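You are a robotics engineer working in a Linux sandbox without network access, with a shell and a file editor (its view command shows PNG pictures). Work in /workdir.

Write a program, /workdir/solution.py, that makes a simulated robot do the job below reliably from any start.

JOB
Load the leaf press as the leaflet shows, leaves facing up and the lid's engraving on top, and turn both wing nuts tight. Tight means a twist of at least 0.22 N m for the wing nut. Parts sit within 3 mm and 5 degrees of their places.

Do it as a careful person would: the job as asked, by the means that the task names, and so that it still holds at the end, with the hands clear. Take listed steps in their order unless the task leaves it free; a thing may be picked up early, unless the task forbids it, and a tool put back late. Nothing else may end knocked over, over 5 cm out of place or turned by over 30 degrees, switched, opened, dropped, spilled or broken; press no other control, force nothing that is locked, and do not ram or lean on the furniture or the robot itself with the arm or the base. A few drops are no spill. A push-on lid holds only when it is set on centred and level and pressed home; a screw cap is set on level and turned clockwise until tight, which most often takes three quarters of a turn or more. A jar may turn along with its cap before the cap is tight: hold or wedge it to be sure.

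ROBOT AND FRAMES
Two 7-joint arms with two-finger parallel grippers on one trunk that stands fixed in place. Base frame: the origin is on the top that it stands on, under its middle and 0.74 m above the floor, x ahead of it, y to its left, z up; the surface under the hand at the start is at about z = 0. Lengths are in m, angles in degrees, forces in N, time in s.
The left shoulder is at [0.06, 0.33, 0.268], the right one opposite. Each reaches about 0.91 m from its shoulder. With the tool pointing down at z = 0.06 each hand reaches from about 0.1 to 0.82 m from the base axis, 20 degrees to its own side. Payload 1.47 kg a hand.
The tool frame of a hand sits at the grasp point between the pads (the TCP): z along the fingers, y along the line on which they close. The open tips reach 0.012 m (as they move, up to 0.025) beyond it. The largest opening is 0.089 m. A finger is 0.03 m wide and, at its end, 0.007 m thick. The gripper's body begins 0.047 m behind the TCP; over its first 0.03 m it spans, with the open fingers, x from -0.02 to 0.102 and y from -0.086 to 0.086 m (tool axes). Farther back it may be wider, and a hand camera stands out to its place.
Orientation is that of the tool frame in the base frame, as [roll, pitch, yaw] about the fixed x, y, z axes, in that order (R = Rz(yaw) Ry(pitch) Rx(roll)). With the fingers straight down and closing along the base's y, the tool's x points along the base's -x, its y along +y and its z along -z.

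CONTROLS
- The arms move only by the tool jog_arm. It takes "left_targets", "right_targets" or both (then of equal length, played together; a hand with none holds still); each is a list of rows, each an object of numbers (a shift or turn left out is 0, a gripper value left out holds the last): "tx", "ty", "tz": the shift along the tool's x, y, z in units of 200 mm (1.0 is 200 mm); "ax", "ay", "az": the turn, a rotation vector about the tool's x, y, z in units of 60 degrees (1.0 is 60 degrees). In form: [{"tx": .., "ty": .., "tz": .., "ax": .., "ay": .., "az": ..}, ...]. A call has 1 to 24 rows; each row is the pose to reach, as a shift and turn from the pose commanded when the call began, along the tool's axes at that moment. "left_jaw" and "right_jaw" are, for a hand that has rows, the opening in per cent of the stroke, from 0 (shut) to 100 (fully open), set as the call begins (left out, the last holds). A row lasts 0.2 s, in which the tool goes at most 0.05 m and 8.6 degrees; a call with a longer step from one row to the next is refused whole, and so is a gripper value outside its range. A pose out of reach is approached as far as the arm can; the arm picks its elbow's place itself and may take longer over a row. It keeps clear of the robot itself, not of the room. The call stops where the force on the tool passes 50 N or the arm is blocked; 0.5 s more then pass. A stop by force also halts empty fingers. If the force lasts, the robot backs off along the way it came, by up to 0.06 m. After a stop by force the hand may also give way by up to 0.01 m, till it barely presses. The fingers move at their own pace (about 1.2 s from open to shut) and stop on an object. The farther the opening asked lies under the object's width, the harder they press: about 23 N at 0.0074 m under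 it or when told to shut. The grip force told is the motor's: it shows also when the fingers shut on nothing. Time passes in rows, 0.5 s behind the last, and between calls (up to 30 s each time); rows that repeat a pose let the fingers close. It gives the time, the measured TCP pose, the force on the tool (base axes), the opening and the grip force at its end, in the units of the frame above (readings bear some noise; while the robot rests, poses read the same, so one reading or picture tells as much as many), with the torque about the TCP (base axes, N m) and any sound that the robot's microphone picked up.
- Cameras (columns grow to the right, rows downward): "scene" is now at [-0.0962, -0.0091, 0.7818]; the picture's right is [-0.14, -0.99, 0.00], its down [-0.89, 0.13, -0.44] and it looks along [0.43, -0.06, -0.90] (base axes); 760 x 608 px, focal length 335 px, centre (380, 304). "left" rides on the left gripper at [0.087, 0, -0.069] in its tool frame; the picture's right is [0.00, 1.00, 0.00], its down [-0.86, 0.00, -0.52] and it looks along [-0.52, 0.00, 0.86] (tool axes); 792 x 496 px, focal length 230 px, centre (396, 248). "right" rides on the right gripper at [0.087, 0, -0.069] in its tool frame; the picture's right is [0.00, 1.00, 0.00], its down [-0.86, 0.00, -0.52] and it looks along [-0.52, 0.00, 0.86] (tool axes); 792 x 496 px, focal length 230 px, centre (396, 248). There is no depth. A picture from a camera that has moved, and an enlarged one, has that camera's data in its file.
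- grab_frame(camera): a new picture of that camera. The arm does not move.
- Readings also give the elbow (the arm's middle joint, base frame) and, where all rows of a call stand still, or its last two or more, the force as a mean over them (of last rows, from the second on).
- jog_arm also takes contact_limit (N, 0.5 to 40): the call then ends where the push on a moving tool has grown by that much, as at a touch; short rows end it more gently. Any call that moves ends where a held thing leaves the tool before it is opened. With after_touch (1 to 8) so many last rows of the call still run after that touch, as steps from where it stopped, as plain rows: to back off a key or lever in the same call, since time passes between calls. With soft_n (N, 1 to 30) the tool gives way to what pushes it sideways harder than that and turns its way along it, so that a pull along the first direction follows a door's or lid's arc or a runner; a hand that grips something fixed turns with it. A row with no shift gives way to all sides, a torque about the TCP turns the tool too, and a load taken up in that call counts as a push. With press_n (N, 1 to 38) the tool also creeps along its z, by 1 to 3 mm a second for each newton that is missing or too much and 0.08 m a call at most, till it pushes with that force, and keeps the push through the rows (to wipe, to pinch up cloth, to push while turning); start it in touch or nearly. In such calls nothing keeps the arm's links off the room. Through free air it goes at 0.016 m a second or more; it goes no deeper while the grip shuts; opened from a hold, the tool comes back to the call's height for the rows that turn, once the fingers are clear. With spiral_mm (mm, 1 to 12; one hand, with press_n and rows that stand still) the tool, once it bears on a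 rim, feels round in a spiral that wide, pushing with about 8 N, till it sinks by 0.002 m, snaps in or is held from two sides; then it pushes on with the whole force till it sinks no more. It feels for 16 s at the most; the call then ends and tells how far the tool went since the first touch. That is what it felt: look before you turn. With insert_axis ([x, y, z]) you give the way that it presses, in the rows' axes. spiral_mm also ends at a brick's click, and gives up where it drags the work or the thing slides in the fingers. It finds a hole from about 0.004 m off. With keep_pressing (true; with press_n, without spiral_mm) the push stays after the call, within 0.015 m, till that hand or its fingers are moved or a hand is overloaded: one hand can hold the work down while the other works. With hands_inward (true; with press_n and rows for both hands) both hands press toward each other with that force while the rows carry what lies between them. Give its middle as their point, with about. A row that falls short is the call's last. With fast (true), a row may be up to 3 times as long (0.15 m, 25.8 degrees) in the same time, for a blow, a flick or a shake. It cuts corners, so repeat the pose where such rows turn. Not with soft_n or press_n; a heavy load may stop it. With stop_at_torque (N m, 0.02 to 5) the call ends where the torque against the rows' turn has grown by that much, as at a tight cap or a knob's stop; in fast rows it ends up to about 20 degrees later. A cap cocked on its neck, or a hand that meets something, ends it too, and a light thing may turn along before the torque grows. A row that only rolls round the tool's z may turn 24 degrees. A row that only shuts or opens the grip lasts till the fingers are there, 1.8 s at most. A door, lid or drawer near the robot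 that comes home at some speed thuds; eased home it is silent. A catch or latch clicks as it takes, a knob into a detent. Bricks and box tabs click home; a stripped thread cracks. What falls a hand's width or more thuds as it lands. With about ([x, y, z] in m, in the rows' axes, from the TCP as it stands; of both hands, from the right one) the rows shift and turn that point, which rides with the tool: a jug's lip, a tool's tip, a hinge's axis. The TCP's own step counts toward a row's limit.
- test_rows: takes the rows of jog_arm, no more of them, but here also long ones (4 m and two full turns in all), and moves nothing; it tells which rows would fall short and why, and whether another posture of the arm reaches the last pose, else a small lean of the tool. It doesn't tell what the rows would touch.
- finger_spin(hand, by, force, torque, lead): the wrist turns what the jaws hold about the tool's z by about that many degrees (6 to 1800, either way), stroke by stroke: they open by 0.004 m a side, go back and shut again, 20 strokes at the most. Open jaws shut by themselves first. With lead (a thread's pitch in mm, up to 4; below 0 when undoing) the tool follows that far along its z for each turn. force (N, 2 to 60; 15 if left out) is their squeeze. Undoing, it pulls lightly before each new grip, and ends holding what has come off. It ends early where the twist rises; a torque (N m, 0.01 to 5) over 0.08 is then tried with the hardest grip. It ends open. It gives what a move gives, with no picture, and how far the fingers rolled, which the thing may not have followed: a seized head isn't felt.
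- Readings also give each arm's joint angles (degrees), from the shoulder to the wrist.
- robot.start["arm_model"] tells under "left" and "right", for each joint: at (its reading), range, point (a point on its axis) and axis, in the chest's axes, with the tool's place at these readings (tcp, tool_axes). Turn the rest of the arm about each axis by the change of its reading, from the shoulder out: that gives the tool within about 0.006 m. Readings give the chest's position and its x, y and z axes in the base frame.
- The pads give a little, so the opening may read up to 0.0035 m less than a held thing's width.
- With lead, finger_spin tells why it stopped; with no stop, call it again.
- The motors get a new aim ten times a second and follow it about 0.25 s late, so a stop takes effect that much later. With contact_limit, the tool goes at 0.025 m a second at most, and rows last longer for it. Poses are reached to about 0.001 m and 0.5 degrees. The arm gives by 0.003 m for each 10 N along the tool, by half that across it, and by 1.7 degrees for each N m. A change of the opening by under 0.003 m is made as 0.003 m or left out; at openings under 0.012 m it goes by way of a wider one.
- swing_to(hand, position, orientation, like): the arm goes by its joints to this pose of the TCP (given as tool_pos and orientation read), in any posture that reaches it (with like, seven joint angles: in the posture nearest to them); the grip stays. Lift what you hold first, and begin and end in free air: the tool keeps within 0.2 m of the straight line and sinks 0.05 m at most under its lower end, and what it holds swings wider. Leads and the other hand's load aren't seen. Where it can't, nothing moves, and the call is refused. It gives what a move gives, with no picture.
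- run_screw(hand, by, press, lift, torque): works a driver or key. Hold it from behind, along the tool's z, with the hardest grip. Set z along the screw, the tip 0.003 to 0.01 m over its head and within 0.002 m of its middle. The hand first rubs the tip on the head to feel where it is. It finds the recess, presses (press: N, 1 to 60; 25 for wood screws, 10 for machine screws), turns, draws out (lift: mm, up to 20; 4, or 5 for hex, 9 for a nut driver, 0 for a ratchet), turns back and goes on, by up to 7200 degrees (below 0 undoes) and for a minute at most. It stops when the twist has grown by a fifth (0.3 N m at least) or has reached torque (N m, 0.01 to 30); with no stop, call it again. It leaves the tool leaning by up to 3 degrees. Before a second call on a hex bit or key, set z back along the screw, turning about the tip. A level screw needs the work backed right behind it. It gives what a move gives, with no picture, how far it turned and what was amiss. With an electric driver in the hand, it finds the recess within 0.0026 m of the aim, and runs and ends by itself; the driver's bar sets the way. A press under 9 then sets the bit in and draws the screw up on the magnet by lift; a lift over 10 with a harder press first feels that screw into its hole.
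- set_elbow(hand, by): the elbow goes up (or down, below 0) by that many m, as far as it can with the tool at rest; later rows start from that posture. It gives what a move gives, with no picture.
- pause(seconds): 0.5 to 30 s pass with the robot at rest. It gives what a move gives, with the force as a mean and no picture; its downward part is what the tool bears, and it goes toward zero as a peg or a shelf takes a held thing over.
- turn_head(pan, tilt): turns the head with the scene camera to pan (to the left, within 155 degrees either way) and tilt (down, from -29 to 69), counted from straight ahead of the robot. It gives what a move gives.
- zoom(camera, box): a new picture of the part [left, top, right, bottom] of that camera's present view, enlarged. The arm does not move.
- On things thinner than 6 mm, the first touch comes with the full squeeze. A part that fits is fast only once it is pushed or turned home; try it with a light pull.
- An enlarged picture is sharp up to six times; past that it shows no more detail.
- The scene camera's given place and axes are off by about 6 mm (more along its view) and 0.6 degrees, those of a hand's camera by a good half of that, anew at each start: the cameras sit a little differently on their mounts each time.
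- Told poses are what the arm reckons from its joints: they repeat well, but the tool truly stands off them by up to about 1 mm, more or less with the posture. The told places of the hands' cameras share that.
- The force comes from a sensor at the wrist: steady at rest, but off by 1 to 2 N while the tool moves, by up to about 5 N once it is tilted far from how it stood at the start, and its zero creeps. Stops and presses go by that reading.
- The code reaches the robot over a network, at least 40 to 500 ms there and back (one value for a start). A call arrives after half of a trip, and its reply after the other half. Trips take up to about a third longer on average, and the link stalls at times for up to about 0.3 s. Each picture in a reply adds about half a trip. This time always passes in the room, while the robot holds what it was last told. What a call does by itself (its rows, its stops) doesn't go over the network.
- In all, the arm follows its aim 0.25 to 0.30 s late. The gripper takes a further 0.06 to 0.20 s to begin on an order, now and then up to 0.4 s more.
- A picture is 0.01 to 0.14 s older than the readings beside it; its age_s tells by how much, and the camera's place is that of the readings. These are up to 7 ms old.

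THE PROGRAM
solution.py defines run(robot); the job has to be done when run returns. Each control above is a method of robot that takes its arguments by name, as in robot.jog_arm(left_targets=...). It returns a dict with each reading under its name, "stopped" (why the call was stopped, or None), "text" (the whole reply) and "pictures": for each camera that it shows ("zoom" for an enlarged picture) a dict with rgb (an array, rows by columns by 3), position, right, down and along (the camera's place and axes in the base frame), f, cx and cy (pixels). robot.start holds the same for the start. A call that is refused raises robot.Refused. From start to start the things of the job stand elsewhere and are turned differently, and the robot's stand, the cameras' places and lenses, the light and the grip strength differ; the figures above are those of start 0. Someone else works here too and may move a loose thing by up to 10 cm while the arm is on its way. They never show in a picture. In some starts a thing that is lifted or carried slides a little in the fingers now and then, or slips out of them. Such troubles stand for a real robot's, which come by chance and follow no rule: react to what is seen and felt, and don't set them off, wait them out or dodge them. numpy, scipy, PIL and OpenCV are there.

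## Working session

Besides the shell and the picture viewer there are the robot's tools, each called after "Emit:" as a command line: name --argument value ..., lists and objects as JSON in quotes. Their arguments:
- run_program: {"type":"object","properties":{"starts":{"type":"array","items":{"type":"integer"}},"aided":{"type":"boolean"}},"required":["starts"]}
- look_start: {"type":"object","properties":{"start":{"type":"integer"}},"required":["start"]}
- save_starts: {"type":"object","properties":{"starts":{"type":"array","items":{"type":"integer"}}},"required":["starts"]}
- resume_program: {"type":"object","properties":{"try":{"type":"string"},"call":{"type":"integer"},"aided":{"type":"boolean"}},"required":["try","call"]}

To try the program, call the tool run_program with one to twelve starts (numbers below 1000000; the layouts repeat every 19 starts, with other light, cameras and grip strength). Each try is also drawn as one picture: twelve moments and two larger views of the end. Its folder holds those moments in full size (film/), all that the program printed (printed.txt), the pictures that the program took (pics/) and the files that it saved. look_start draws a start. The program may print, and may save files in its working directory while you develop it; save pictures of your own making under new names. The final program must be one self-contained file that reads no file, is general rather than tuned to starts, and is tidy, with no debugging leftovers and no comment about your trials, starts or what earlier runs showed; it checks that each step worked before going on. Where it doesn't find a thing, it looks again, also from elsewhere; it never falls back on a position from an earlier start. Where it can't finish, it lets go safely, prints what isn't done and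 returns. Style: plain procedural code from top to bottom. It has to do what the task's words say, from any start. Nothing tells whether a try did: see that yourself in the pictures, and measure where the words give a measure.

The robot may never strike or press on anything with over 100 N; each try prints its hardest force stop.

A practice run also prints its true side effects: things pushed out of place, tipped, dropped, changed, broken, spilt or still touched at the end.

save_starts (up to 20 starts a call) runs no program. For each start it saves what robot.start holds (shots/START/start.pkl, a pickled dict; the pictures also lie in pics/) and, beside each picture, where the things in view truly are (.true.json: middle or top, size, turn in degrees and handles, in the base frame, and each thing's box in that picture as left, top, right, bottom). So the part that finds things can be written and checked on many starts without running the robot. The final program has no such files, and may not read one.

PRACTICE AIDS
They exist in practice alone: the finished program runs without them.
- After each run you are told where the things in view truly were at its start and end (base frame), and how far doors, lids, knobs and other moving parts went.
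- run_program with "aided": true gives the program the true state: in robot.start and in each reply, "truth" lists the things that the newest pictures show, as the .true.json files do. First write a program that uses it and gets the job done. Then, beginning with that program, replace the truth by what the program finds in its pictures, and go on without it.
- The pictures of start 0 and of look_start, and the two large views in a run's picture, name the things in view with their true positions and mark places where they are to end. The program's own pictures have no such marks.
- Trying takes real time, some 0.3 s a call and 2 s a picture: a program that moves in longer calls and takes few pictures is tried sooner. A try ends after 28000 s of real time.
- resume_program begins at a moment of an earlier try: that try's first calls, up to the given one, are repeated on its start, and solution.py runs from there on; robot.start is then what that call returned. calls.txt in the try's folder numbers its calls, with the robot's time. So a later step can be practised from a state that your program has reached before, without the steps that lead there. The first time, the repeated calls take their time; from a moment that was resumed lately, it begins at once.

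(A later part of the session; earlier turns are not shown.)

View /workdir/my/m.png

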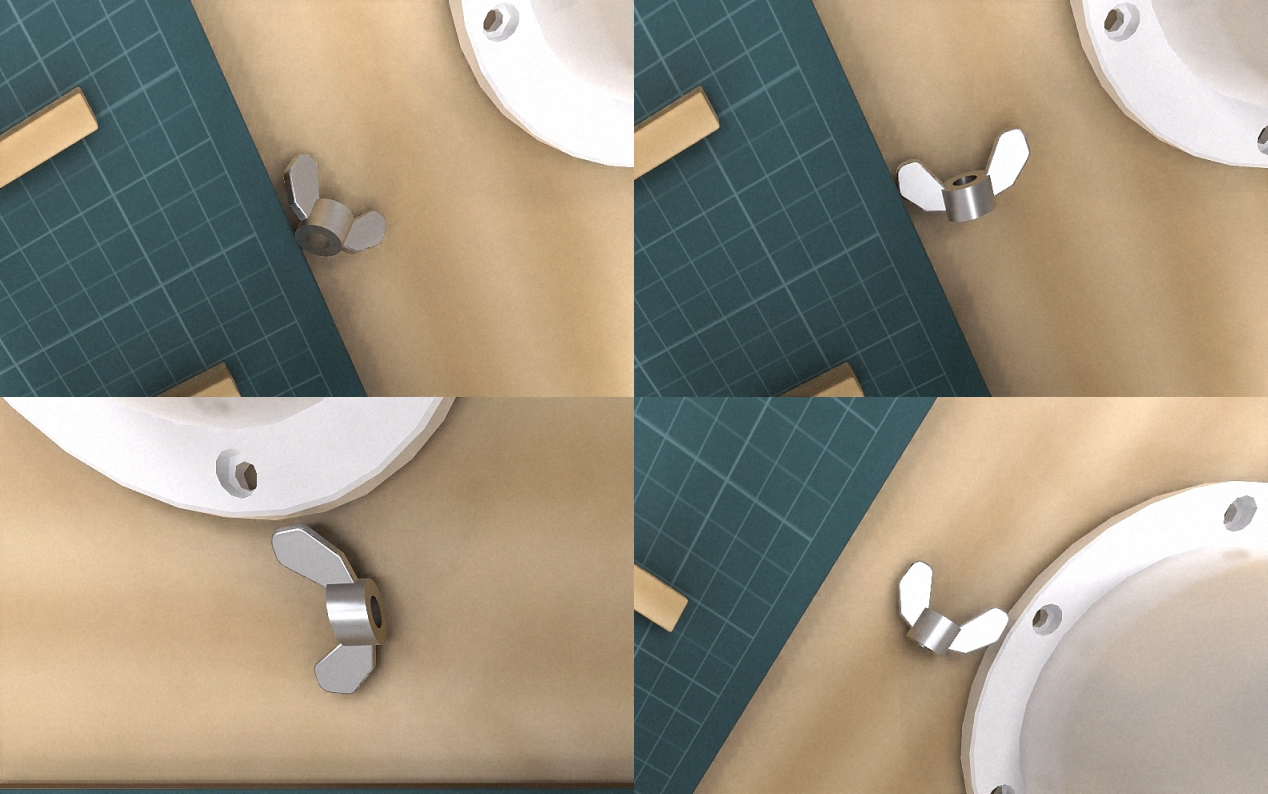

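```bash
cd /workdir/my/parts; wc -l *.py; cat g_move.py
```

```text
    77 a_head.py
    57 b_pics.py
    94 c_plates.py
   102 d_edges.py
   102 e_nuts.py
    49 f_round.py
   354 g_move.py
   341 h_stock.py
   322 i_handle.py
   548 j_job.py
  2046 total
# ---------------------------------------------------------------- moving the arms

class Trouble(Exception):
    """A step didn't work out."""


class OutOfReach(Trouble):
    """An arm can't get where it should."""


def control(name, **arguments):
    try:
        reply = getattr(state["robot"], name)(**arguments)
    except state["robot"].Refused as refusal:
        raise Trouble(f"{name} was refused: {refusal}") from None
    state.update((key, value) for key, value in reply.items() if key.startswith(tuple(SIDE)))
    return reply


def pointing_down(at, yaw, tilt=0, roll=0):
    """A tool pose. Its camera side faces away from the yaw's direction, and a tilt raises that side."""
    return {"at": np.array(at, float), "axes": turn("z", yaw) @ turn("y", 180 + tilt) @ turn("x", roll)}


def yaw_of(pose):
    return heading(pose["axes"][:, 1]) - 90


def offset(pose, shift):
    return dict(pose, at=pose["at"] + shift)


def backed_off(pose, distance):
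    return offset(pose, -distance * pose["axes"][:, 2])


def from_shoulder(hand, at):
    """Distance and bearing of a place from the hand's shoulder, seen from above."""
    way = at[:2] - SHOULDER[hand]
    return np.hypot(*way), heading(way)


def wrist_angle(hand, pose):
    """About where the arm's last joint stands at a pose, in the usual posture."""
    return SIDE[hand] * wrap(yaw_of(pose) - from_shoulder(hand, pose["at"])[1] - 180)


def crowding(pose):
    """0 where the wrist is well away from the columns that carry the arms; at over 2 neither arm gets there."""
    return max(0.21 - min(from_shoulder(hand, backed_off(pose, 0.27)["at"])[0] for hand in SIDE), 0) / 0.03


def path(hand, goals, stride=0.04, angle=7.5):
    """Poses through the goals. The wrist turns the way that its joint allows; near the shoulder the way curves round it."""
    start, wrist, poses = tool(hand), state[hand + "_joint angles"][6], []
    for leg, goal in enumerate(goals):
        ends = np.array([from_shoulder(hand, pose["at"]) for pose in (start, goal)])
        spin = wrap(yaw_of(goal) - yaw_of(start))
        wrist += SIDE[hand] * (spin - ends[1, 1] + ends[0, 1])
        if abs(wrist) > 180:
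            spin, wrist = spin - SIDE[hand] * np.sign(wrist) * 360, wrap(wrist)
        lean = Rotation.from_matrix(start["axes"].T @ turn("z", -spin) @ goal["axes"]).as_rotvec()
        line = np.linspace(start["at"], goal["at"], 50)
        outward = line[:, :2] - SHOULDER[hand]
        line[:, :2] += outward * np.maximum(np.linspace(*np.minimum(ends[:, 0], 0.29), 50) / np.hypot(*outward.T) - 1, 0)[:, None]
        along = np.r_[0, np.cumsum(np.linalg.norm(np.diff(line, axis=0), axis=1) + 1e-9)]
        if along[-1] < 0.001 and abs(spin) + np.degrees(np.linalg.norm(lean)) < 0.5 and goal is not goals[-1]:
            continue
        rolls = along[-1] < 0.002 and np.linalg.norm(lean) < 0.01 and goal["axes"][2, 2] < -0.9998
        count = int(max(along[-1] / stride, np.hypot(spin, np.degrees(np.linalg.norm(lean))) / (max(angle, 18) if rolls else angle))) + 1
        poses += [{"at": np.array([np.interp(part * along[-1], along, coordinate) for coordinate in line.T]), "leg": leg,
                   "axes": turn("z", part * spin) @ start["axes"] @ Rotation.from_rotvec(part * lean).as_matrix()}
                  for part in np.arange(1, count + 1) / count]
        start = goal
    return poses


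def rows(hand, poses):
    start, last, result = tool(hand), np.zeros(3), []
    for pose in poses:
        spin = Rotation.from_matrix(start["axes"].T @ pose["axes"]).as_rotvec(degrees=True)
        last = min(spin, spin * (1 - 360 / max(np.linalg.norm(spin), 1)), key=lambda way: np.linalg.norm(way - last))
        result.append(dict(zip(("tx", "ty", "tz", "ax", "ay", "az"), np.r_[to_local(start, pose["at"]) / 0.2, last / 60].tolist())))
    return {hand + "_targets": result}


def jog(hand, poses, opening=None, **options):
    """Plays the poses as rows and tells why they were stopped, if they were."""
    if opening is not None:
        options[hand + "_jaw"] = float(np.clip(100 * opening / FULL_OPENING, 0, 100))
    return control("jog_arm", **rows(hand, poses), **options)["stopped"]


def reachable(hand, goals):
    poses = path(hand, goals, 0.2, 45)
    return len(poses) <= 24 and "every row is in reach" in control("test_rows", **rows(hand, poses))["text"]


def move(hand, goals, opening=None):
    """Goes through the goals in as many calls as that takes, and tries once more where the arm falls short."""
    shortfalls = 0
    while shortfalls < 2:
        poses = path(hand, goals)
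        part = (poses + poses[-1:] * 2)[:24]
        stop = jog(hand, part, opening)
        if stop:
            raise Trouble(f"the {hand} arm was stopped: {stop}")
        here = tool(hand)
        gaps = [np.linalg.norm(here["at"] - pose["at"]) + 0.03 * np.linalg.norm(here["axes"] - pose["axes"]) for pose in part]
        if len(poses) < 23 and gaps[-1] < 0.005:
            return
        shortfalls += len(poses) < 23 or gaps[-1] > 0.015
        goals = goals[part[np.argmin(gaps)]["leg"]:]
    raise OutOfReach(f"the {hand} arm fell short")


def lift(hand, pose):
    """Goes up to a pose. An arm that is cramped on the way gets its elbow up, and the hand comes a little forward."""
    try:
        move(hand, [pose])
    except OutOfReach:
        control("set_elbow", hand=hand, by=0.3)
        move(hand, [offset(pose, [0.04, 0, 0])])


def turning_place(hand, pose):
    """The pose moved to the nearest place where the hand can swing round, clear of the leaflet, the columns and the mast."""
    spots = grid(pose["at"], 0.25, 0.01).reshape(-1, 3)
    own, other, mast = (np.hypot(*(spots[:, :2] - foot).T) for foot in (SHOULDER[hand], SHOULDER[other_than(hand)], (0, 0)))
    free = (spots[:, 0] <= state["turning_line"]) & (spots[:, 0] > 0.15) & (own > 0.28) & (other > 0.27) & (mast > 0.21)
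    spot = spots[np.argmin(np.linalg.norm(spots - pose["at"], axis=1) + ~free + np.maximum(own - 0.68, 0))]
    return dict(pose, at=spot) if state["held"] and state["held"]["thing"]["kind"] in THICK else pointing_down(spot, yaw_of(pose))


def route(hand, goal, height=CARRY_HEIGHT, start=None):
    """Goals that lead up, across and down to a pose. Wide turns are made where there is room for them."""
    start = start or tool(hand)
    above = [offset(pose, UP * max(height - pose["at"][2], 0)) for pose in (start, goal)]
    turning = abs(wrap(yaw_of(goal) - yaw_of(start))) > 25 or abs(wrist_angle(hand, goal) - wrist_angle(hand, start)) > 180
    return [above[0], *[turning_place(hand, pose) for pose in above if turning], above[1], goal]


def raise_elbow(hand):
    """On long ways the elbow tends to sink toward the mast, where the arm would block itself."""
    inward = turn("z", from_shoulder(hand, tool(hand)["at"])[1] - 90 * SIDE[hand])[:2, 0]
    for allowed in (0.11, 0.07, 0.07, 0.07):
        if (state[hand + "_elbow"][:2] - SHOULDER[hand]) @ inward < allowed:
            return
        control("set_elbow", hand=hand, by=0.3)


def travel(hand, goal, opening=None, height=CARRY_HEIGHT):
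    goals = route(hand, goal, height)
    if goals[0]["at"][2] > tool(hand)["at"][2] + 0.003:
        lift(hand, goals[0])
    move(hand, goals[1:], opening)
    if goal["at"][2] > CARRY_HEIGHT - 0.001 and lean_of(goal) > 160:
        raise_elbow(hand)


def align(hand, pose, tolerance=0.00035):
    """Corrects the small error with which a pose is reached."""
    for _ in range(5):
        here = tool(hand)
        if np.hypot(*(here["at"] - pose["at"])[:2]) < tolerance and abs(wrap(yaw_of(here) - yaw_of(pose))) < 600 * tolerance:
            return
        jog(hand, path(hand, [pose]) + [pose] * 4)


def feel(hand, shift, limit, stride=0.001):
    """Moves straight on by shift, in short rows, till the push grows by limit. Tells whether it touched."""
    start = tool(hand)
    count = min(int(np.linalg.norm(shift) / stride) + 1, 24)
    return bool(jog(hand, [offset(start, shift * part / count) for part in range(1, count + 1)], contact_limit=limit))


def set_jaws(hand, opening):
    jog(hand, [tool(hand)], opening)
    return state[hand + "_opening"]


def park(hand):
    """Takes the hand aside, high up, and puts the arm into its usual posture."""
    pose = pointing_down([0.3, 0.42, 0.34] if hand == "left" else [0.25, -0.78, 0.3], 90 * SIDE[hand])
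    like = [15, -48, -20, 134, -15, 92, -90] if hand == "left" else [25, -25, -83, 103, -26, 80, -145]
    if np.linalg.norm(tool(hand)["at"] - pose["at"]) < 0.01 and state[hand + "_joint angles"][5] > 0:
        return
    try:
        travel(hand, pose, height=0.15)
    except Trouble:
        if tool(hand)["at"][2] < CARRY_HEIGHT - 0.005:
            raise
    for _ in range(5):
        with suppress(Trouble):
            return control("swing_to", hand=hand, position=pose["at"].tolist(), like=like,
                           orientation=Rotation.from_matrix(pose["axes"]).as_euler("xyz", degrees=True).tolist())
    if np.linalg.norm(tool(hand)["at"] - pose["at"]) > 0.01:
        raise OutOfReach(f"the {hand} hand can't be taken aside")


def other_than(hand):
    return "left" if hand == "right" else "right"


def use(hand):
    """Gets the other hand out of the way, and this one out of a posture with its wrist flipped over."""
    park(other_than(hand))
    if state[hand + "_joint angles"][5] < 0 and not state["held"]:
        park(hand)


def hands_for(at):
    """The hands that may reach a place, the better one first. Close to its shoulder an arm is cramped."""
    distance = {hand: from_shoulder(hand, at)[0] for hand in SIDE}
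    hands = sorted(SIDE, key=lambda hand: distance[hand] if distance[hand] > 0.2 else 0.7)
    return hands[:1] + [hand for hand in hands[1:] if distance[hand] < 0.76]


# ---------------------------------------------------------------- room for the gripper

def fingertip(opening):
    """How far the fingertips reach beyond the TCP at an opening."""
    return np.interp(opening, [0, 0.013, 0.022, 0.036, 0.053, 0.071, 0.089], [0.0243, 0.0252, 0.0253, 0.0245, 0.0223, 0.0185, 0.0125])


def floor_height(points):
    on_board = np.all(np.abs(to_local(state["board"], points)[..., :2]) < (BOARD_WIDTH / 2, BOARD_LENGTH / 2), -1)
    return on_board * BOARD_TOP


def riser_places():
    return from_local(state["board"], [(x, y, RISER_TOP - BOARD_TOP) for x in (-0.098, 0, 0.098) for y in (-0.212, 0.212)])


def bolt_tips(press):
    return from_local(press, [(end * BOLT_SPACING / 2, 0, BOLT_HEIGHT - THICK["base"]) for end in (-1, 1)])


def nut_middle(press, end):
    """Where the middle of the nut on a bolt is, going by how far it has been turned."""
    return bolt_tips(press)[end] + UP * (NUT_HEIGHT / 2 - PITCH * min(state["nuts_on"].get(end, 0), FREE_TURN) / 360)


def disc(centre, radius):
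    spots = grid(np.zeros(3), radius, radius / 4).reshape(-1, 3)
    return centre + spots[np.linalg.norm(spots, axis=1) <= radius]


def top_points(thing):
    """Points on what a thing shows from above. A plate's or washer's place is the middle of its top face."""
    if thing["kind"] == "nut":
        return from_local(thing, NUT[:, :3])
    if thing["kind"] == "washer":
        return disc(thing["at"], WASHER_SIZE / 2)
    points = from_local(thing, grid(np.zeros(3), (LENGTH / 2, WIDTH / 2), 0.0045).reshape(-1, 3))
    if thing["kind"] != "base":
        return points
    return np.vstack([points + UP * state["stack"], *(disc(tip, 0.003) for tip in bolt_tips(thing)),
                      *(disc(nut_middle(thing, end) + UP * NUT_HEIGHT / 2, 0.017) for end in state["nuts_on"])])


def obstacles(near, without=None):
    """Points on all that stands about a place: things, risers, pegs, the leaflet, the robot's feet and the floor."""
    board, leaflet = state["board"], state["leaflet"]
    parts = [top_points(thing) for thing in state["things"] if thing is not without]
    bar = grid(np.zeros(3), (0.02, 0.005), 0.005).reshape(-1, 3) @ board["axes"].T
    parts += [place + bar + end * board["axes"][:, 1] for place in riser_places() for end in (-0.045, 0.045)]
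    parts += [grid(from_local(board, [-0.095, y, 0.009]), 0.005, 0.005).reshape(-1, 3) for y in (-0.026, 0.026)]
    parts.append(from_local(leaflet, [(0.364 * z, y, z) for z in np.arange(0, 0.27, 0.008) for y in np.arange(-0.5, 0.7, 0.01)]))
    parts += [disc(np.r_[foot, z], radius + 0.02 * (z < 0.02)) for z in (0.015, 0.08, 0.15, 0.22, 0.3, 0.45)
              for foot, radius in ((SHOULDER["left"], 0.045), (SHOULDER["right"], 0.045), ((0, 0), 0.03)) if z <= 0.3 or radius < 0.04]
    for half, step in ((0.06, 0.002), (0.21, 0.005 if without and without["kind"] in THICK else 0.02)):
        floor = grid(near * [1, 1, 0], half, step).reshape(-1, 3)
        parts.append(floor + np.outer(floor_height(floor), UP))
    points = np.vstack(parts)
    return points[np.hypot(*(points - near)[:, :2].T) < 0.3]


def room(pose, points, opening, width=0.0, margin=0.002):
    """How much farther the gripper could go along its z (below 0: it is too deep) while closing from opening to width."""
    x, y, z = to_local(pose, points).T
    y, tip = np.abs(y), fingertip(width)
    finger = ((0.015, 0.007, 0), (0.008, 0.0125, 0.0075), (0.015, 0.014, 0.017), (0.015, 0.019, 0.039), (0.015, 0.033, 0.05))
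    boxes = [(-half, half, width / 2, opening / 2 + thick, tip - rise) for half, thick, rise in finger]
    boxes += [(-0.025, 0.025, 0, opening / 2 + 0.04, -0.044), (-0.04, 0.105, 0, 0.05, -0.044), (-0.055, 0.125, 0, 0.055, -0.075)]
    return min(np.min(z[(x > back - margin) & (x < front + margin) & (y > inner - margin) & (y < outer + margin)], initial=1) - end
               for back, front, inner, outer, end in boxes)


# ---------------------------------------------------------------- looking

def photo(hand, box=None):
    """A picture from a hand's camera, or of a part of its view, once the arm has settled."""
    if state.get("settled") != (hand, state[hand + "_joint angles"]):
        control("pause", seconds=0.8)
        state["settled"] = (hand, state[hand + "_joint angles"])
    reply = control("grab_frame", camera=hand) if box is None else control("zoom", camera=hand, box=[float(edge) for edge in box])
    return make_view(hand, *reply["pictures"].values())


def view_from(hand, pose):
    """What the hand's camera would be at a pose of the tool."""
    axes, f, centre = state["lens"][hand]
    return {"hand": hand, "f": f, "centre": centre, "told_at": from_local(pose, state["camera"][hand]), "told_axes": pose["axes"] @ axes}


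def close_up(hand, point, half):
    """An enlarged picture of the level square that reaches half (m) to either side of a point."""
    view = view_from(hand, tool(hand))
    corners, centre = project(view, grid(point, half, half).reshape(-1, 3)), view["centre"]
    size = centre * np.clip(np.max(np.ptp(corners, axis=0) / centre) / 2, 1 / 6, 1)
    middle = np.clip((corners.min(0) + corners.max(0)) / 2, size, 2 * centre - size)
    return photo(hand, np.r_[middle - size, middle + size])


def shows(view, points):
    """Whether all the points lie in the picture and clear of the fingers."""
    right, down = (project(view, points) - view["centre"]).T
    return np.abs(right).max() < view["centre"][0] and -view["centre"][1] < down.min() and down.max() < 0.15 * view["f"]


def with_eye_at(hand, eye, yaw):
    pose = pointing_down(eye, yaw)
    return offset(pose, -pose["axes"] @ state["camera"][hand])


def go_to_first(hand, poses, opening=None):
    """Travels to the first of these poses that is clear and in reach."""
    tried = 0
    for pose in poses:
        if from_shoulder(hand, pose["at"])[0] > 0.22 and crowding(pose) < 1.5 and room(pose, obstacles(pose["at"]), FULL_OPENING, margin=0.01) > 0.015:
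            if reachable(hand, route(hand, pose)):
                return travel(hand, pose, opening)
            tried += 1
            if tried > 25:
                break
    raise OutOfReach(f"the {hand} hand can't get where it would look from")


def look_down_on(hand, point, height, behind=0.0, avoid=(), yaws=range(0, 360, 30), whole=None):
    """Brings the camera as nearly over a point as it can, or so far past it, away from the places to avoid and with the whole in view."""
    use(hand)
    options, yaw_now = [], yaw_of(tool(hand))
    for yaw in yaws:
        for shift in grid(np.zeros(3), 0.5 * height, height / 8).reshape(-1, 3):
            eye = point + UP * height + shift - behind * turn("z", yaw)[:, 0]
            pose = with_eye_at(hand, eye, yaw)
            ahead = (point - eye) @ pose["axes"][:, 0] / height
            if -0.55 < ahead < 0.06 and all(np.linalg.norm(eye - other) > 0.36 * height for other in avoid):
                cut_off = whole is not None and not shows(view_from(hand, pose), whole)
                options.append((np.linalg.norm(shift) + 0.0002 * (abs(wrist_angle(hand, pose)) + abs(wrap(yaw - yaw_now))) + cut_off, pose))
    go_to_first(hand, [pose for _, pose in sorted(options, key=lambda option: option[0])])
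```

```bash
cd /workdir/my/parts; cat h_stock.py
```

```text
# ---------------------------------------------------------------- where things are

def loose(kind):
    return [thing for thing in state["things"] if thing["kind"] == kind]


def missing(kind):
    return len(loose(kind)) < state["needed"].count(kind)


def forget(thing):
    state["things"] = [other for other in state["things"] if other is not thing]
    state["searched"].discard(thing["kind"])


def lost(thing):
    forget(thing)
    return Trouble(f"the {thing['kind']} isn't where it was")


def stack_top():
    return offset(loose("base")[0], UP * state["stack"])


def gap_to(plate, points):
    """How far points lie outside a plate, seen from above."""
    beyond = np.abs(to_local(level(plate["at"], plate["axes"]), points)[..., :2]) - (LENGTH / 2, WIDTH / 2)
    return np.linalg.norm(np.maximum(beyond, 0), axis=-1)


def overviews():
    """Views of the whole table, from one place after another."""
    middle = state["board"]["at"][1] if "board" in state else -0.15
    for hand, x, y, z, yaw in (("right", 0.42, -0.04, 0.46, 180), ("left", 0.42, 0.12, 0.46, 180),
                               ("right", 0.27, 0.0, 0.42, -90), ("left", 0.24, 0.08, 0.42, 90), ("right", 0.36, -0.15, 0.42, 180)):
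        use(hand)
        pose = with_eye_at(hand, [x, middle + y, z], yaw)
        if reachable(hand, route(hand, pose)):
            travel(hand, pose, FULL_OPENING)
            views = [photo(hand)]
            width, height = 2 * views[0]["centre"]
            boxes = [np.array([left, top, left + 0.38, top + 0.38]) * [width, height, width, height] for left in (0.13, 0.49) for top in (0, 0.24)]
            yield views + [photo(hand, box) for box in boxes]


def find_leaflet(views):
    """The line along which the leaflet stands: the nearest long white edge beyond the board."""
    best = (0.3, level(state["board"]["at"] * [1, 1, 0] + [0.17, 0, 0]))
    for yaw in np.arange(-6, 6.1, 0.5):
        frame = level(state["board"]["at"] * [1, 1, 0] + [0.21, 0, 0], turn("z", yaw))
        points = from_local(frame, grid(np.zeros(3), (0.055, 0.12), 0.001))
        white = colour_masks(top_view(views, points))["plain"].mean(1)
        for index in range(10, len(white) - 6):
            score = white[index:index + 6].mean() - white[index - 10:index - 1].mean() - 0.004 * index
            if score > best[0]:
                best = (score, dict(frame, at=points[index, points.shape[1] // 2]))
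    return best[1]


def on_ground(views, place):
    """Whether mostly board or wood lies round a place, short of the leaflet and off the robot's feet."""
    masks = colour_masks(top_view(views, grid(place, 0.034, 0.002)))
    ground = np.maximum(masks["teal"], 2 * masks["wood"]) > 0.5
    feet = [np.hypot(*(place[:2] - foot)) for foot in (*SHOULDER.values(), (0, 0))]
    return ground.mean() > 0.42 and min(feet) > 0.085 and to_local(state["leaflet"], place)[0] < -0.005


def faces(kind, face_down):
    """What a plate of a kind looks like from above."""
    if face_down:
        return {"felt": [], "lid": ["base"]}.get(kind, ["felt", "blank"])
    return [state["top"] if kind == "base" else kind]


def slopes():
    """The planes in which a plate leans on the bolts or on the side of the press."""
    return [{"at": from_local(press, [0, side * y, z]), "axes": press["axes"] @ turn("x", -side * angle)}
            for press in loose("base") for side in (-1, 1) for y, z, angle in ((0.014, state["stack"] + 0.025, 60), (0.043, 0.003, 35))]


def sightings(views, kind):
    """What may be a thing of this kind in views of the whole table, the likeliest first."""
    middle, half = state["board"]["at"] * [1, 1, 0] - [0.035, 0, 0], (0.24, 0.44)
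    on_lid = [stack_top()] if state["top"] == "lid" and loose("base") else []
    if kind == "nut":
        found = find_nut_spots(views, middle + 0.012 * UP, half)
        found += [spot for lid in on_lid for spot in find_nut_spots(views, lid["at"] + 0.008 * UP, 0.1)
                  if gap_to(lid, spot["at"]) == 0 and np.linalg.norm(spot["at"] - lid["at"]) < 0.055]
        return sorted((spot for spot in found if on_ground(views, spot["at"])), key=lambda spot: -spot["score"])[:6]
    if kind == "washer":
        found = find_washers(views, middle + 0.02 * UP, half)
        found += [spot for lid in on_lid for spot in find_washers(views, lid["at"] + WASHER_THICK * UP, 0.1) if gap_to(lid, spot["at"]) == 0]
        return sorted((spot for spot in found if spot["score"] > 0.55 and on_ground(views, spot["at"])), key=lambda spot: -spot["score"])
    if "plates" not in views[0]:
        views[0]["plates"] = [plate for height in (0.022, 0.06) for plate in find_plates(views, level(middle + height * UP), half)]
    found, eye = views[0]["plates"], camera(views[0])["at"]
    if kind != "base":
        found = [dict(plate, at=along_ray(eye, plate["at"], max(plate["at"][2], RISER_TOP + THICK[kind]))) for plate in found]
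    if kind in state["fallen"]:
        found = found + [plate for slope in slopes() if to_local(slope, eye)[2] > 0.1 for plate in find_plates(views, slope, (0.22, 0.06))]
    found = [dict(plate, kind=kind, face_down=face_down, score=plate["score"] / (1 + 3 * face_down))
             for face_down in {False, kind in state["fallen"]} for plate in found
             if plate["kind"] in faces(kind, face_down) and to_local(state["leaflet"], plate["at"])[0] < 0]
    return sorted(found, key=lambda plate: -plate["score"])


def is_known(thing, eye):
    """Whether a sighting is only another look at something already noted."""
    def distance_to(point):
        return np.linalg.norm(along_ray(eye, point, thing["at"][2]) - thing["at"])

    for other in state["things"]:
        distance = distance_to(other["at"])
        if distance < 0.02 and (other["kind"] == thing["kind"] or thing.get("face_down") and faces(other["kind"], False)[0] in faces(thing["kind"], True)):
            return True
        if thing["kind"] in ("nut", "washer"):
            if other["kind"] == "washer" and distance < 0.017:
                return True
            if other["kind"] in ("red", "yellow", "green", "felt") and gap_to(other, thing["at"]) == 0:
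                return True
            if other["kind"] == "base" and min(distance_to(tip - drop * UP) for tip in bolt_tips(other) for drop in (0, 0.01, 0.02, 0.03)) < 0.017:
                return True
    return False


def take_stock(kinds):
    """Looks over the table for the missing things of these kinds, unless that has just been in vain."""
    kinds = [kind for kind in dict.fromkeys(kinds) if missing(kind) and kind not in state["searched"]]
    for views in overviews() if kinds else ():
        state["board"] = find_board(views) or state["board"]
        if "seen" not in state["leaflet"]:
            state["leaflet"] = dict(find_leaflet(views), seen=True)
        for kind in filter(missing, kinds):
            for thing in sightings(views, kind):
                if missing(kind) and not is_known(thing, camera(views[0])["at"]):
                    state["things"].append(thing)
                    try:
                        if kind in ("base", "nut", *state["fallen"]):
                            examine(thing)
                    except Trouble:
                        forget(thing)
        if not any(map(missing, kinds)):
            break
    state["searched"].update(filter(missing, kinds))


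def find(kind):
    """The loose things of a kind, of which there has to be one."""
    if not loose(kind):
        state["searched"].discard(kind)
    take_stock([kind])
    if not loose(kind):
        raise Trouble(f"can't find the {kind}")
    return loose(kind)


def examine(thing, hand=None):
    """Measures a thing's pose from close by, with the other hand if this one gets no view. A thing that isn't there is forgotten."""
    measure = {"base": examine_press, "washer": examine_washer, "nut": examine_nut}.get(thing["kind"], examine_plate)
    hand = hand or hands_for(thing["at"])[0]
    try:
        measure(hand, thing)
    except OutOfReach:
        measure(other_than(hand), thing)


def in_place(view, plate, beyond, way):
    """Whether a view shows the part of a plate's outline that lies beyond a point where it is expected."""
    shape = outline(LENGTH, WIDTH)
    shape = shape[(from_local(plate, shape[:, :3]) - beyond) @ way > 0]
    return support(view, fit_outline([view], plate, shape, (0.003,), (0.002, 0.002, 0.001, 0.01, 0.01, 0.02)), shape, 0.002) >= 0.3


def merit(view, plate):
    """Up to 2: how well a view bears out a plate's outline as a whole, and its worse half."""
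    shape = outline(LENGTH, WIDTH)
    gaps = edge_gaps(view, plate, find_edges(view, plate, shape, 0.0015), 0)
    return np.sum(np.abs(gaps) < 0.0006) / len(shape) + min(support(view, plate, shape[shape[:, 0] * end > 0], 0.0015) for end in (-1, 1))


def mismatch(views, plate):
    """How much the views disagree about a plate's face, and how uneven its plain rim looks in them."""
    face = grid(np.zeros(3), (0.087, 0.0255), 0.0015)
    pictures = np.log([sample(view, project(view, from_local(plate, face))) + 20 for view in views])
    pictures = np.nan_to_num(pictures - np.median(np.nan_to_num(pictures[:, ::4, ::4], nan=5), (1, 2), keepdims=True))
    rim = np.any(np.abs(face[..., :2]) > (0.077, 0.0215), -1)
    return np.abs(pictures - pictures.mean(0)).mean() + np.abs(pictures[:, rim]).mean()


def fit_face(views, plate):
    """Moves a plate till the views agree about its face. This works where its edges are faint."""
    def moved(step):
        return {"at": from_local(plate, 0.005 * step[:3]), "axes": plate["axes"] @ Rotation.from_rotvec(step[3:] * (0.15, 0.04, 0.04)).as_matrix()}

    return moved(minimize(lambda step: mismatch(views, moved(step)) + 0.0005 * step @ step, np.zeros(6), method="Nelder-Mead",
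                          options={"initial_simplex": np.r_[np.eye(6), np.full((1, 6), -0.3)], "xatol": 0.05, "fatol": 0.001}).x)


def leaning_fits(views, sighted):
    """Poses that suit several views of a plate that may lean any way. It has been found roughly, each time from some eye."""
    shape, leeway = outline(LENGTH, WIDTH), (0.02, 0.02, 0.015, 0.2, 0.2, 0.2)
    found, eye = max(sighted, key=lambda sighting: sighting[0]["score"])
    seeds = [{"at": along_ray(eye, found["at"], height), "axes": found["axes"] @ turn("xy", (roll, pitch))}
             for height, roll, pitch in product((0.02, 0.04, 0.06), (-50, -25, 0, 25, 50), (-10, 0, 10))]
    seeds = [seed for seed in seeds if lean_of(seed) < 75] + [found for found, _ in sighted]
    rough = sorted((fit_outline(views, seed, shape[::3], (0.009, 0.005), leeway) for seed in seeds), key=lambda fit: -fit["support"])
    seeds = sorted(seeds + rough, key=lambda seed: mismatch(views, seed))[:3] + [found for found, _ in sighted if lean_of(found) > 1]
    return ([fit_outline(views, fit, shape, (0.005, 0.003, 0.0015), leeway) for fit in rough[:12]]
            + [fit_outline(views, fit_face(views, seed), shape, (0.002, 0.0015), leeway) for seed in seeds])


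def plate_in_view(hand, plate, heights, yaws=range(0, 360, 30)):
    """The pose of the plate at a place, or None. Unless it plainly lies level at one of the heights, it is looked at from more sides."""
    whole, views, sighted, fits = from_local(plate, [(x, y, 0) for x in (-0.108, 0.108) for y in (-0.04, 0.04)]), [], [], []
    while len(views) < (3 if sighted else 2):
        try:
            before_face = plate["at"] + plate["axes"][:, 2] * [0.1, 0.1, 0]
            look_down_on(hand, before_face, 0.23, 0.05, [camera(view)["at"] for view in views], yaws, whole)
        except OutOfReach:
            if not views:
                raise
            break
        view = close_up(hand, plate["at"], 0.13)
        views.append(view)
        planes = [level(plate["at"]), plate][:1 + (lean_of(plate) > 15)]
        for found in (found for plane in planes for found in find_plates([view], plane, 0.16)):
            if found["kind"] in faces(plate["kind"], plate["face_down"]) and np.linalg.norm(found["at"] - plate["at"]) < 0.045:
                sighted.append((found, camera(view)["at"]))
                fits += [fit_level([view], level(along_ray(camera(view)["at"], found["at"], height), found["axes"]), outline(LENGTH, WIDTH),
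                                   (0.009, 0.005, 0.003, 0.0015)) for height in heights if lean_of(found) < 1]
        best = max(fits, key=lambda fit: merit(view, fit), default=None)
        if best and merit(view, best) > 1.35:
            return {"at": best["at"], "axes": best["axes"]}
    fits = [fit for fit in fits + (sighted and leaning_fits(views, sighted)) if max(merit(view, fit) for view in views) > 0.75]
    best = max(fits, default=None, key=lambda fit: np.mean([merit(view, fit) for view in views]) - 8 * mismatch(views, fit) + 0.15 * (lean_of(fit) < 0.01))
    return best and {"at": best["at"], "axes": best["axes"]}


def examine_plate(hand, plate):
    floors = [0, BOARD_TOP, RISER_TOP] + [stack_top()["at"][2] for press in loose("base") if gap_to(press, plate["at"]) == 0]
    found = plate_in_view(hand, plate, THICK[plate["kind"]] + np.array(floors))
    if found is None:
        raise lost(plate)
    plate.update(found)


def bolt_from_above(hand, tip):
    look_down_on(hand, tip, 0.15)
    return find_bolt(close_up(hand, tip, 0.012), tip, 0.005, 0.1)


def examine_press(hand, press):
    """Finds the press by the outline of its top plate, and exactly by the tips of its free bolts."""
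    heights, on_board = THICK["base"] + state["stack"] + np.array([0, BOARD_TOP]), floor_height(press["at"]) > 0
    yaws = [90 * SIDE[hand] + change for change in (0, -45, 45)] if on_board else range(0, 360, 30)
    top = plate_in_view(hand, dict(press, at=np.r_[press["at"][:2], heights[int(on_board)]]), heights, yaws)
    if top is not None:
        press.update(at=top["at"] - state["stack"] * top["axes"][:, 2], axes=top["axes"] @ turn("z", 180 * (top["axes"][1, 0] < 0)))
    elif "seen_by" not in press:
        raise lost(press)
    tips, free = bolt_tips(press), [end for end in (0, 1) if end not in state["nuts_on"]]
    found = {end: find_bolt(close_up(hand, tips[end], 0.012), tips[end], 0.004, 0.07) for end in free}
    found = {end: bolt_from_above(hand, tips[end]) if tip is None else tip for end, tip in found.items()}
    seen = [end for end, tip in found.items() if tip is not None]
    if len(seen) < (max(len(free), 1) if top is None else state["top"] in ("base", "felt")):
        raise lost(press)
    if len(seen) == 2:
        if abs(np.linalg.norm(found[1] - found[0]) - BOLT_SPACING) > 0.003:
            raise lost(press)
        press["axes"] = turn("z", heading(found[1] - found[0]) - heading(tips[1] - tips[0])) @ press["axes"]
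    if seen:
        press["at"] = press["at"] + np.mean([found[end] - bolt_tips(press)[end] for end in seen], 0)
    press["seen_by"] = hand


def washer_in_view(hand, place):
    """Looks straight down at a place and returns the pose of the washer there, or None."""
    look_down_on(hand, place, 0.17)
    views = [close_up(hand, place, 0.03)]
    found = [washer for washer in find_washers(views, place, 0.03) if washer["score"] > 0.45]
    if not found:
        return None
    rim = np.array([(WASHER_SIZE / 2 * x, WASHER_SIZE / 2 * y, 0, x, y, 0) for x, y, _ in (turn("z", angle)[:, 0] for angle in range(0, 360, 6))])
    found = fit_level(views, found[0], rim, (0.0015, 0.0008))
    return {"at": found["at"], "axes": np.eye(3)}


def examine_washer(hand, washer):
    pegs = from_local(state["board"], [(-0.095, y, 0.009) for y in (-0.026, 0.026)])
    on_peg = np.hypot(*(pegs - washer["at"])[:, :2].T).min() < 0.012
    floor = stack_top()["at"][2] if washer["at"][2] > 0.045 else pegs[0, 2] if on_peg else floor_height(washer["at"])
    found = washer_in_view(hand, np.r_[washer["at"][:2], floor + WASHER_THICK])
    if found is None:
        raise lost(washer)
    washer.update(found)


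def examine_nut(hand, nut):
    """Looks at a nut's place from three sides."""
    floors = floor_height(grid(nut["at"], 0.022, 0.022)) if nut["at"][2] < 0.045 else stack_top()["at"][2:]
    place, views = np.r_[nut["at"][:2], floors.mean() + 0.007], []
    for _ in range(3):
        look_down_on(hand, place, 0.25, avoid=[camera(view)["at"] for view in views])
        views.append(close_up(hand, place, 0.04))
    found = fit_nut(views, place, (floors.min(), floors.max()))
    taken = any(np.linalg.norm(other["at"] - found["at"]) < 0.012 for other in state["things"] if other is not nut)
    if taken or found["score"] < 50:
        raise lost(nut)
    nut.update(found)


def prepare(hand):
    """Balances the colours of a hand's camera and finds how it sits, from the plates on that hand's side."""
    for eye in ((0.42, -0.19, 0.46), (0.42, -0.05, 0.46), (0.4, -0.3, 0.46)):
        use(hand)
        pose = with_eye_at(hand, np.add(eye, (0, 0.15 if hand == "left" else 0, 0)), 180)
        if not reachable(hand, route(hand, pose)):
            continue
        travel(hand, pose, FULL_OPENING)
        view = photo(hand)
        balance_colours(view)
        board = find_board([view])
        if board is None:
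            continue
        state.update(board=board, turning_line=board["at"][0] + 0.03, leaflet=level(board["at"] * [1, 1, 0] + [0.17, 0, 0]))
        places = riser_places()[(SIDE[hand] + 1) // 2::2]
        plates = [dict(plate, at=np.r_[plate["at"][:2], RISER_TOP + THICK[plate["kind"]]])
                  for plate in find_plates([view], level(places[1] + 0.006 * UP), (0.17, 0.14))
                  if plate["kind"] in LAYERS and np.hypot(*(places - plate["at"])[:, :2].T).min() < 0.02]
        if len(plates) < 2:
            continue
        views = []
        for x, y, z, yaw in ((0.03, 0, 0.26, 180), (0.05, -0.1, 0.26, 90), (0.03, 0.07, 0.26, 25),
                             (0.03, -0.02, 0.14, 25), (0.07, 0.05, 0.14, 90), (0.03, -0.08, 0.14, 180)):
            travel(hand, pointing_down(np.r_[places[1, :2] + [x, y * SIDE[hand]], z], yaw * SIDE[hand]))
            views.append(photo(hand))
        if calibrate(views, plates) > 0.3:
            return
    raise Trouble(f"can't find the board and its plates with the {hand} camera")
```

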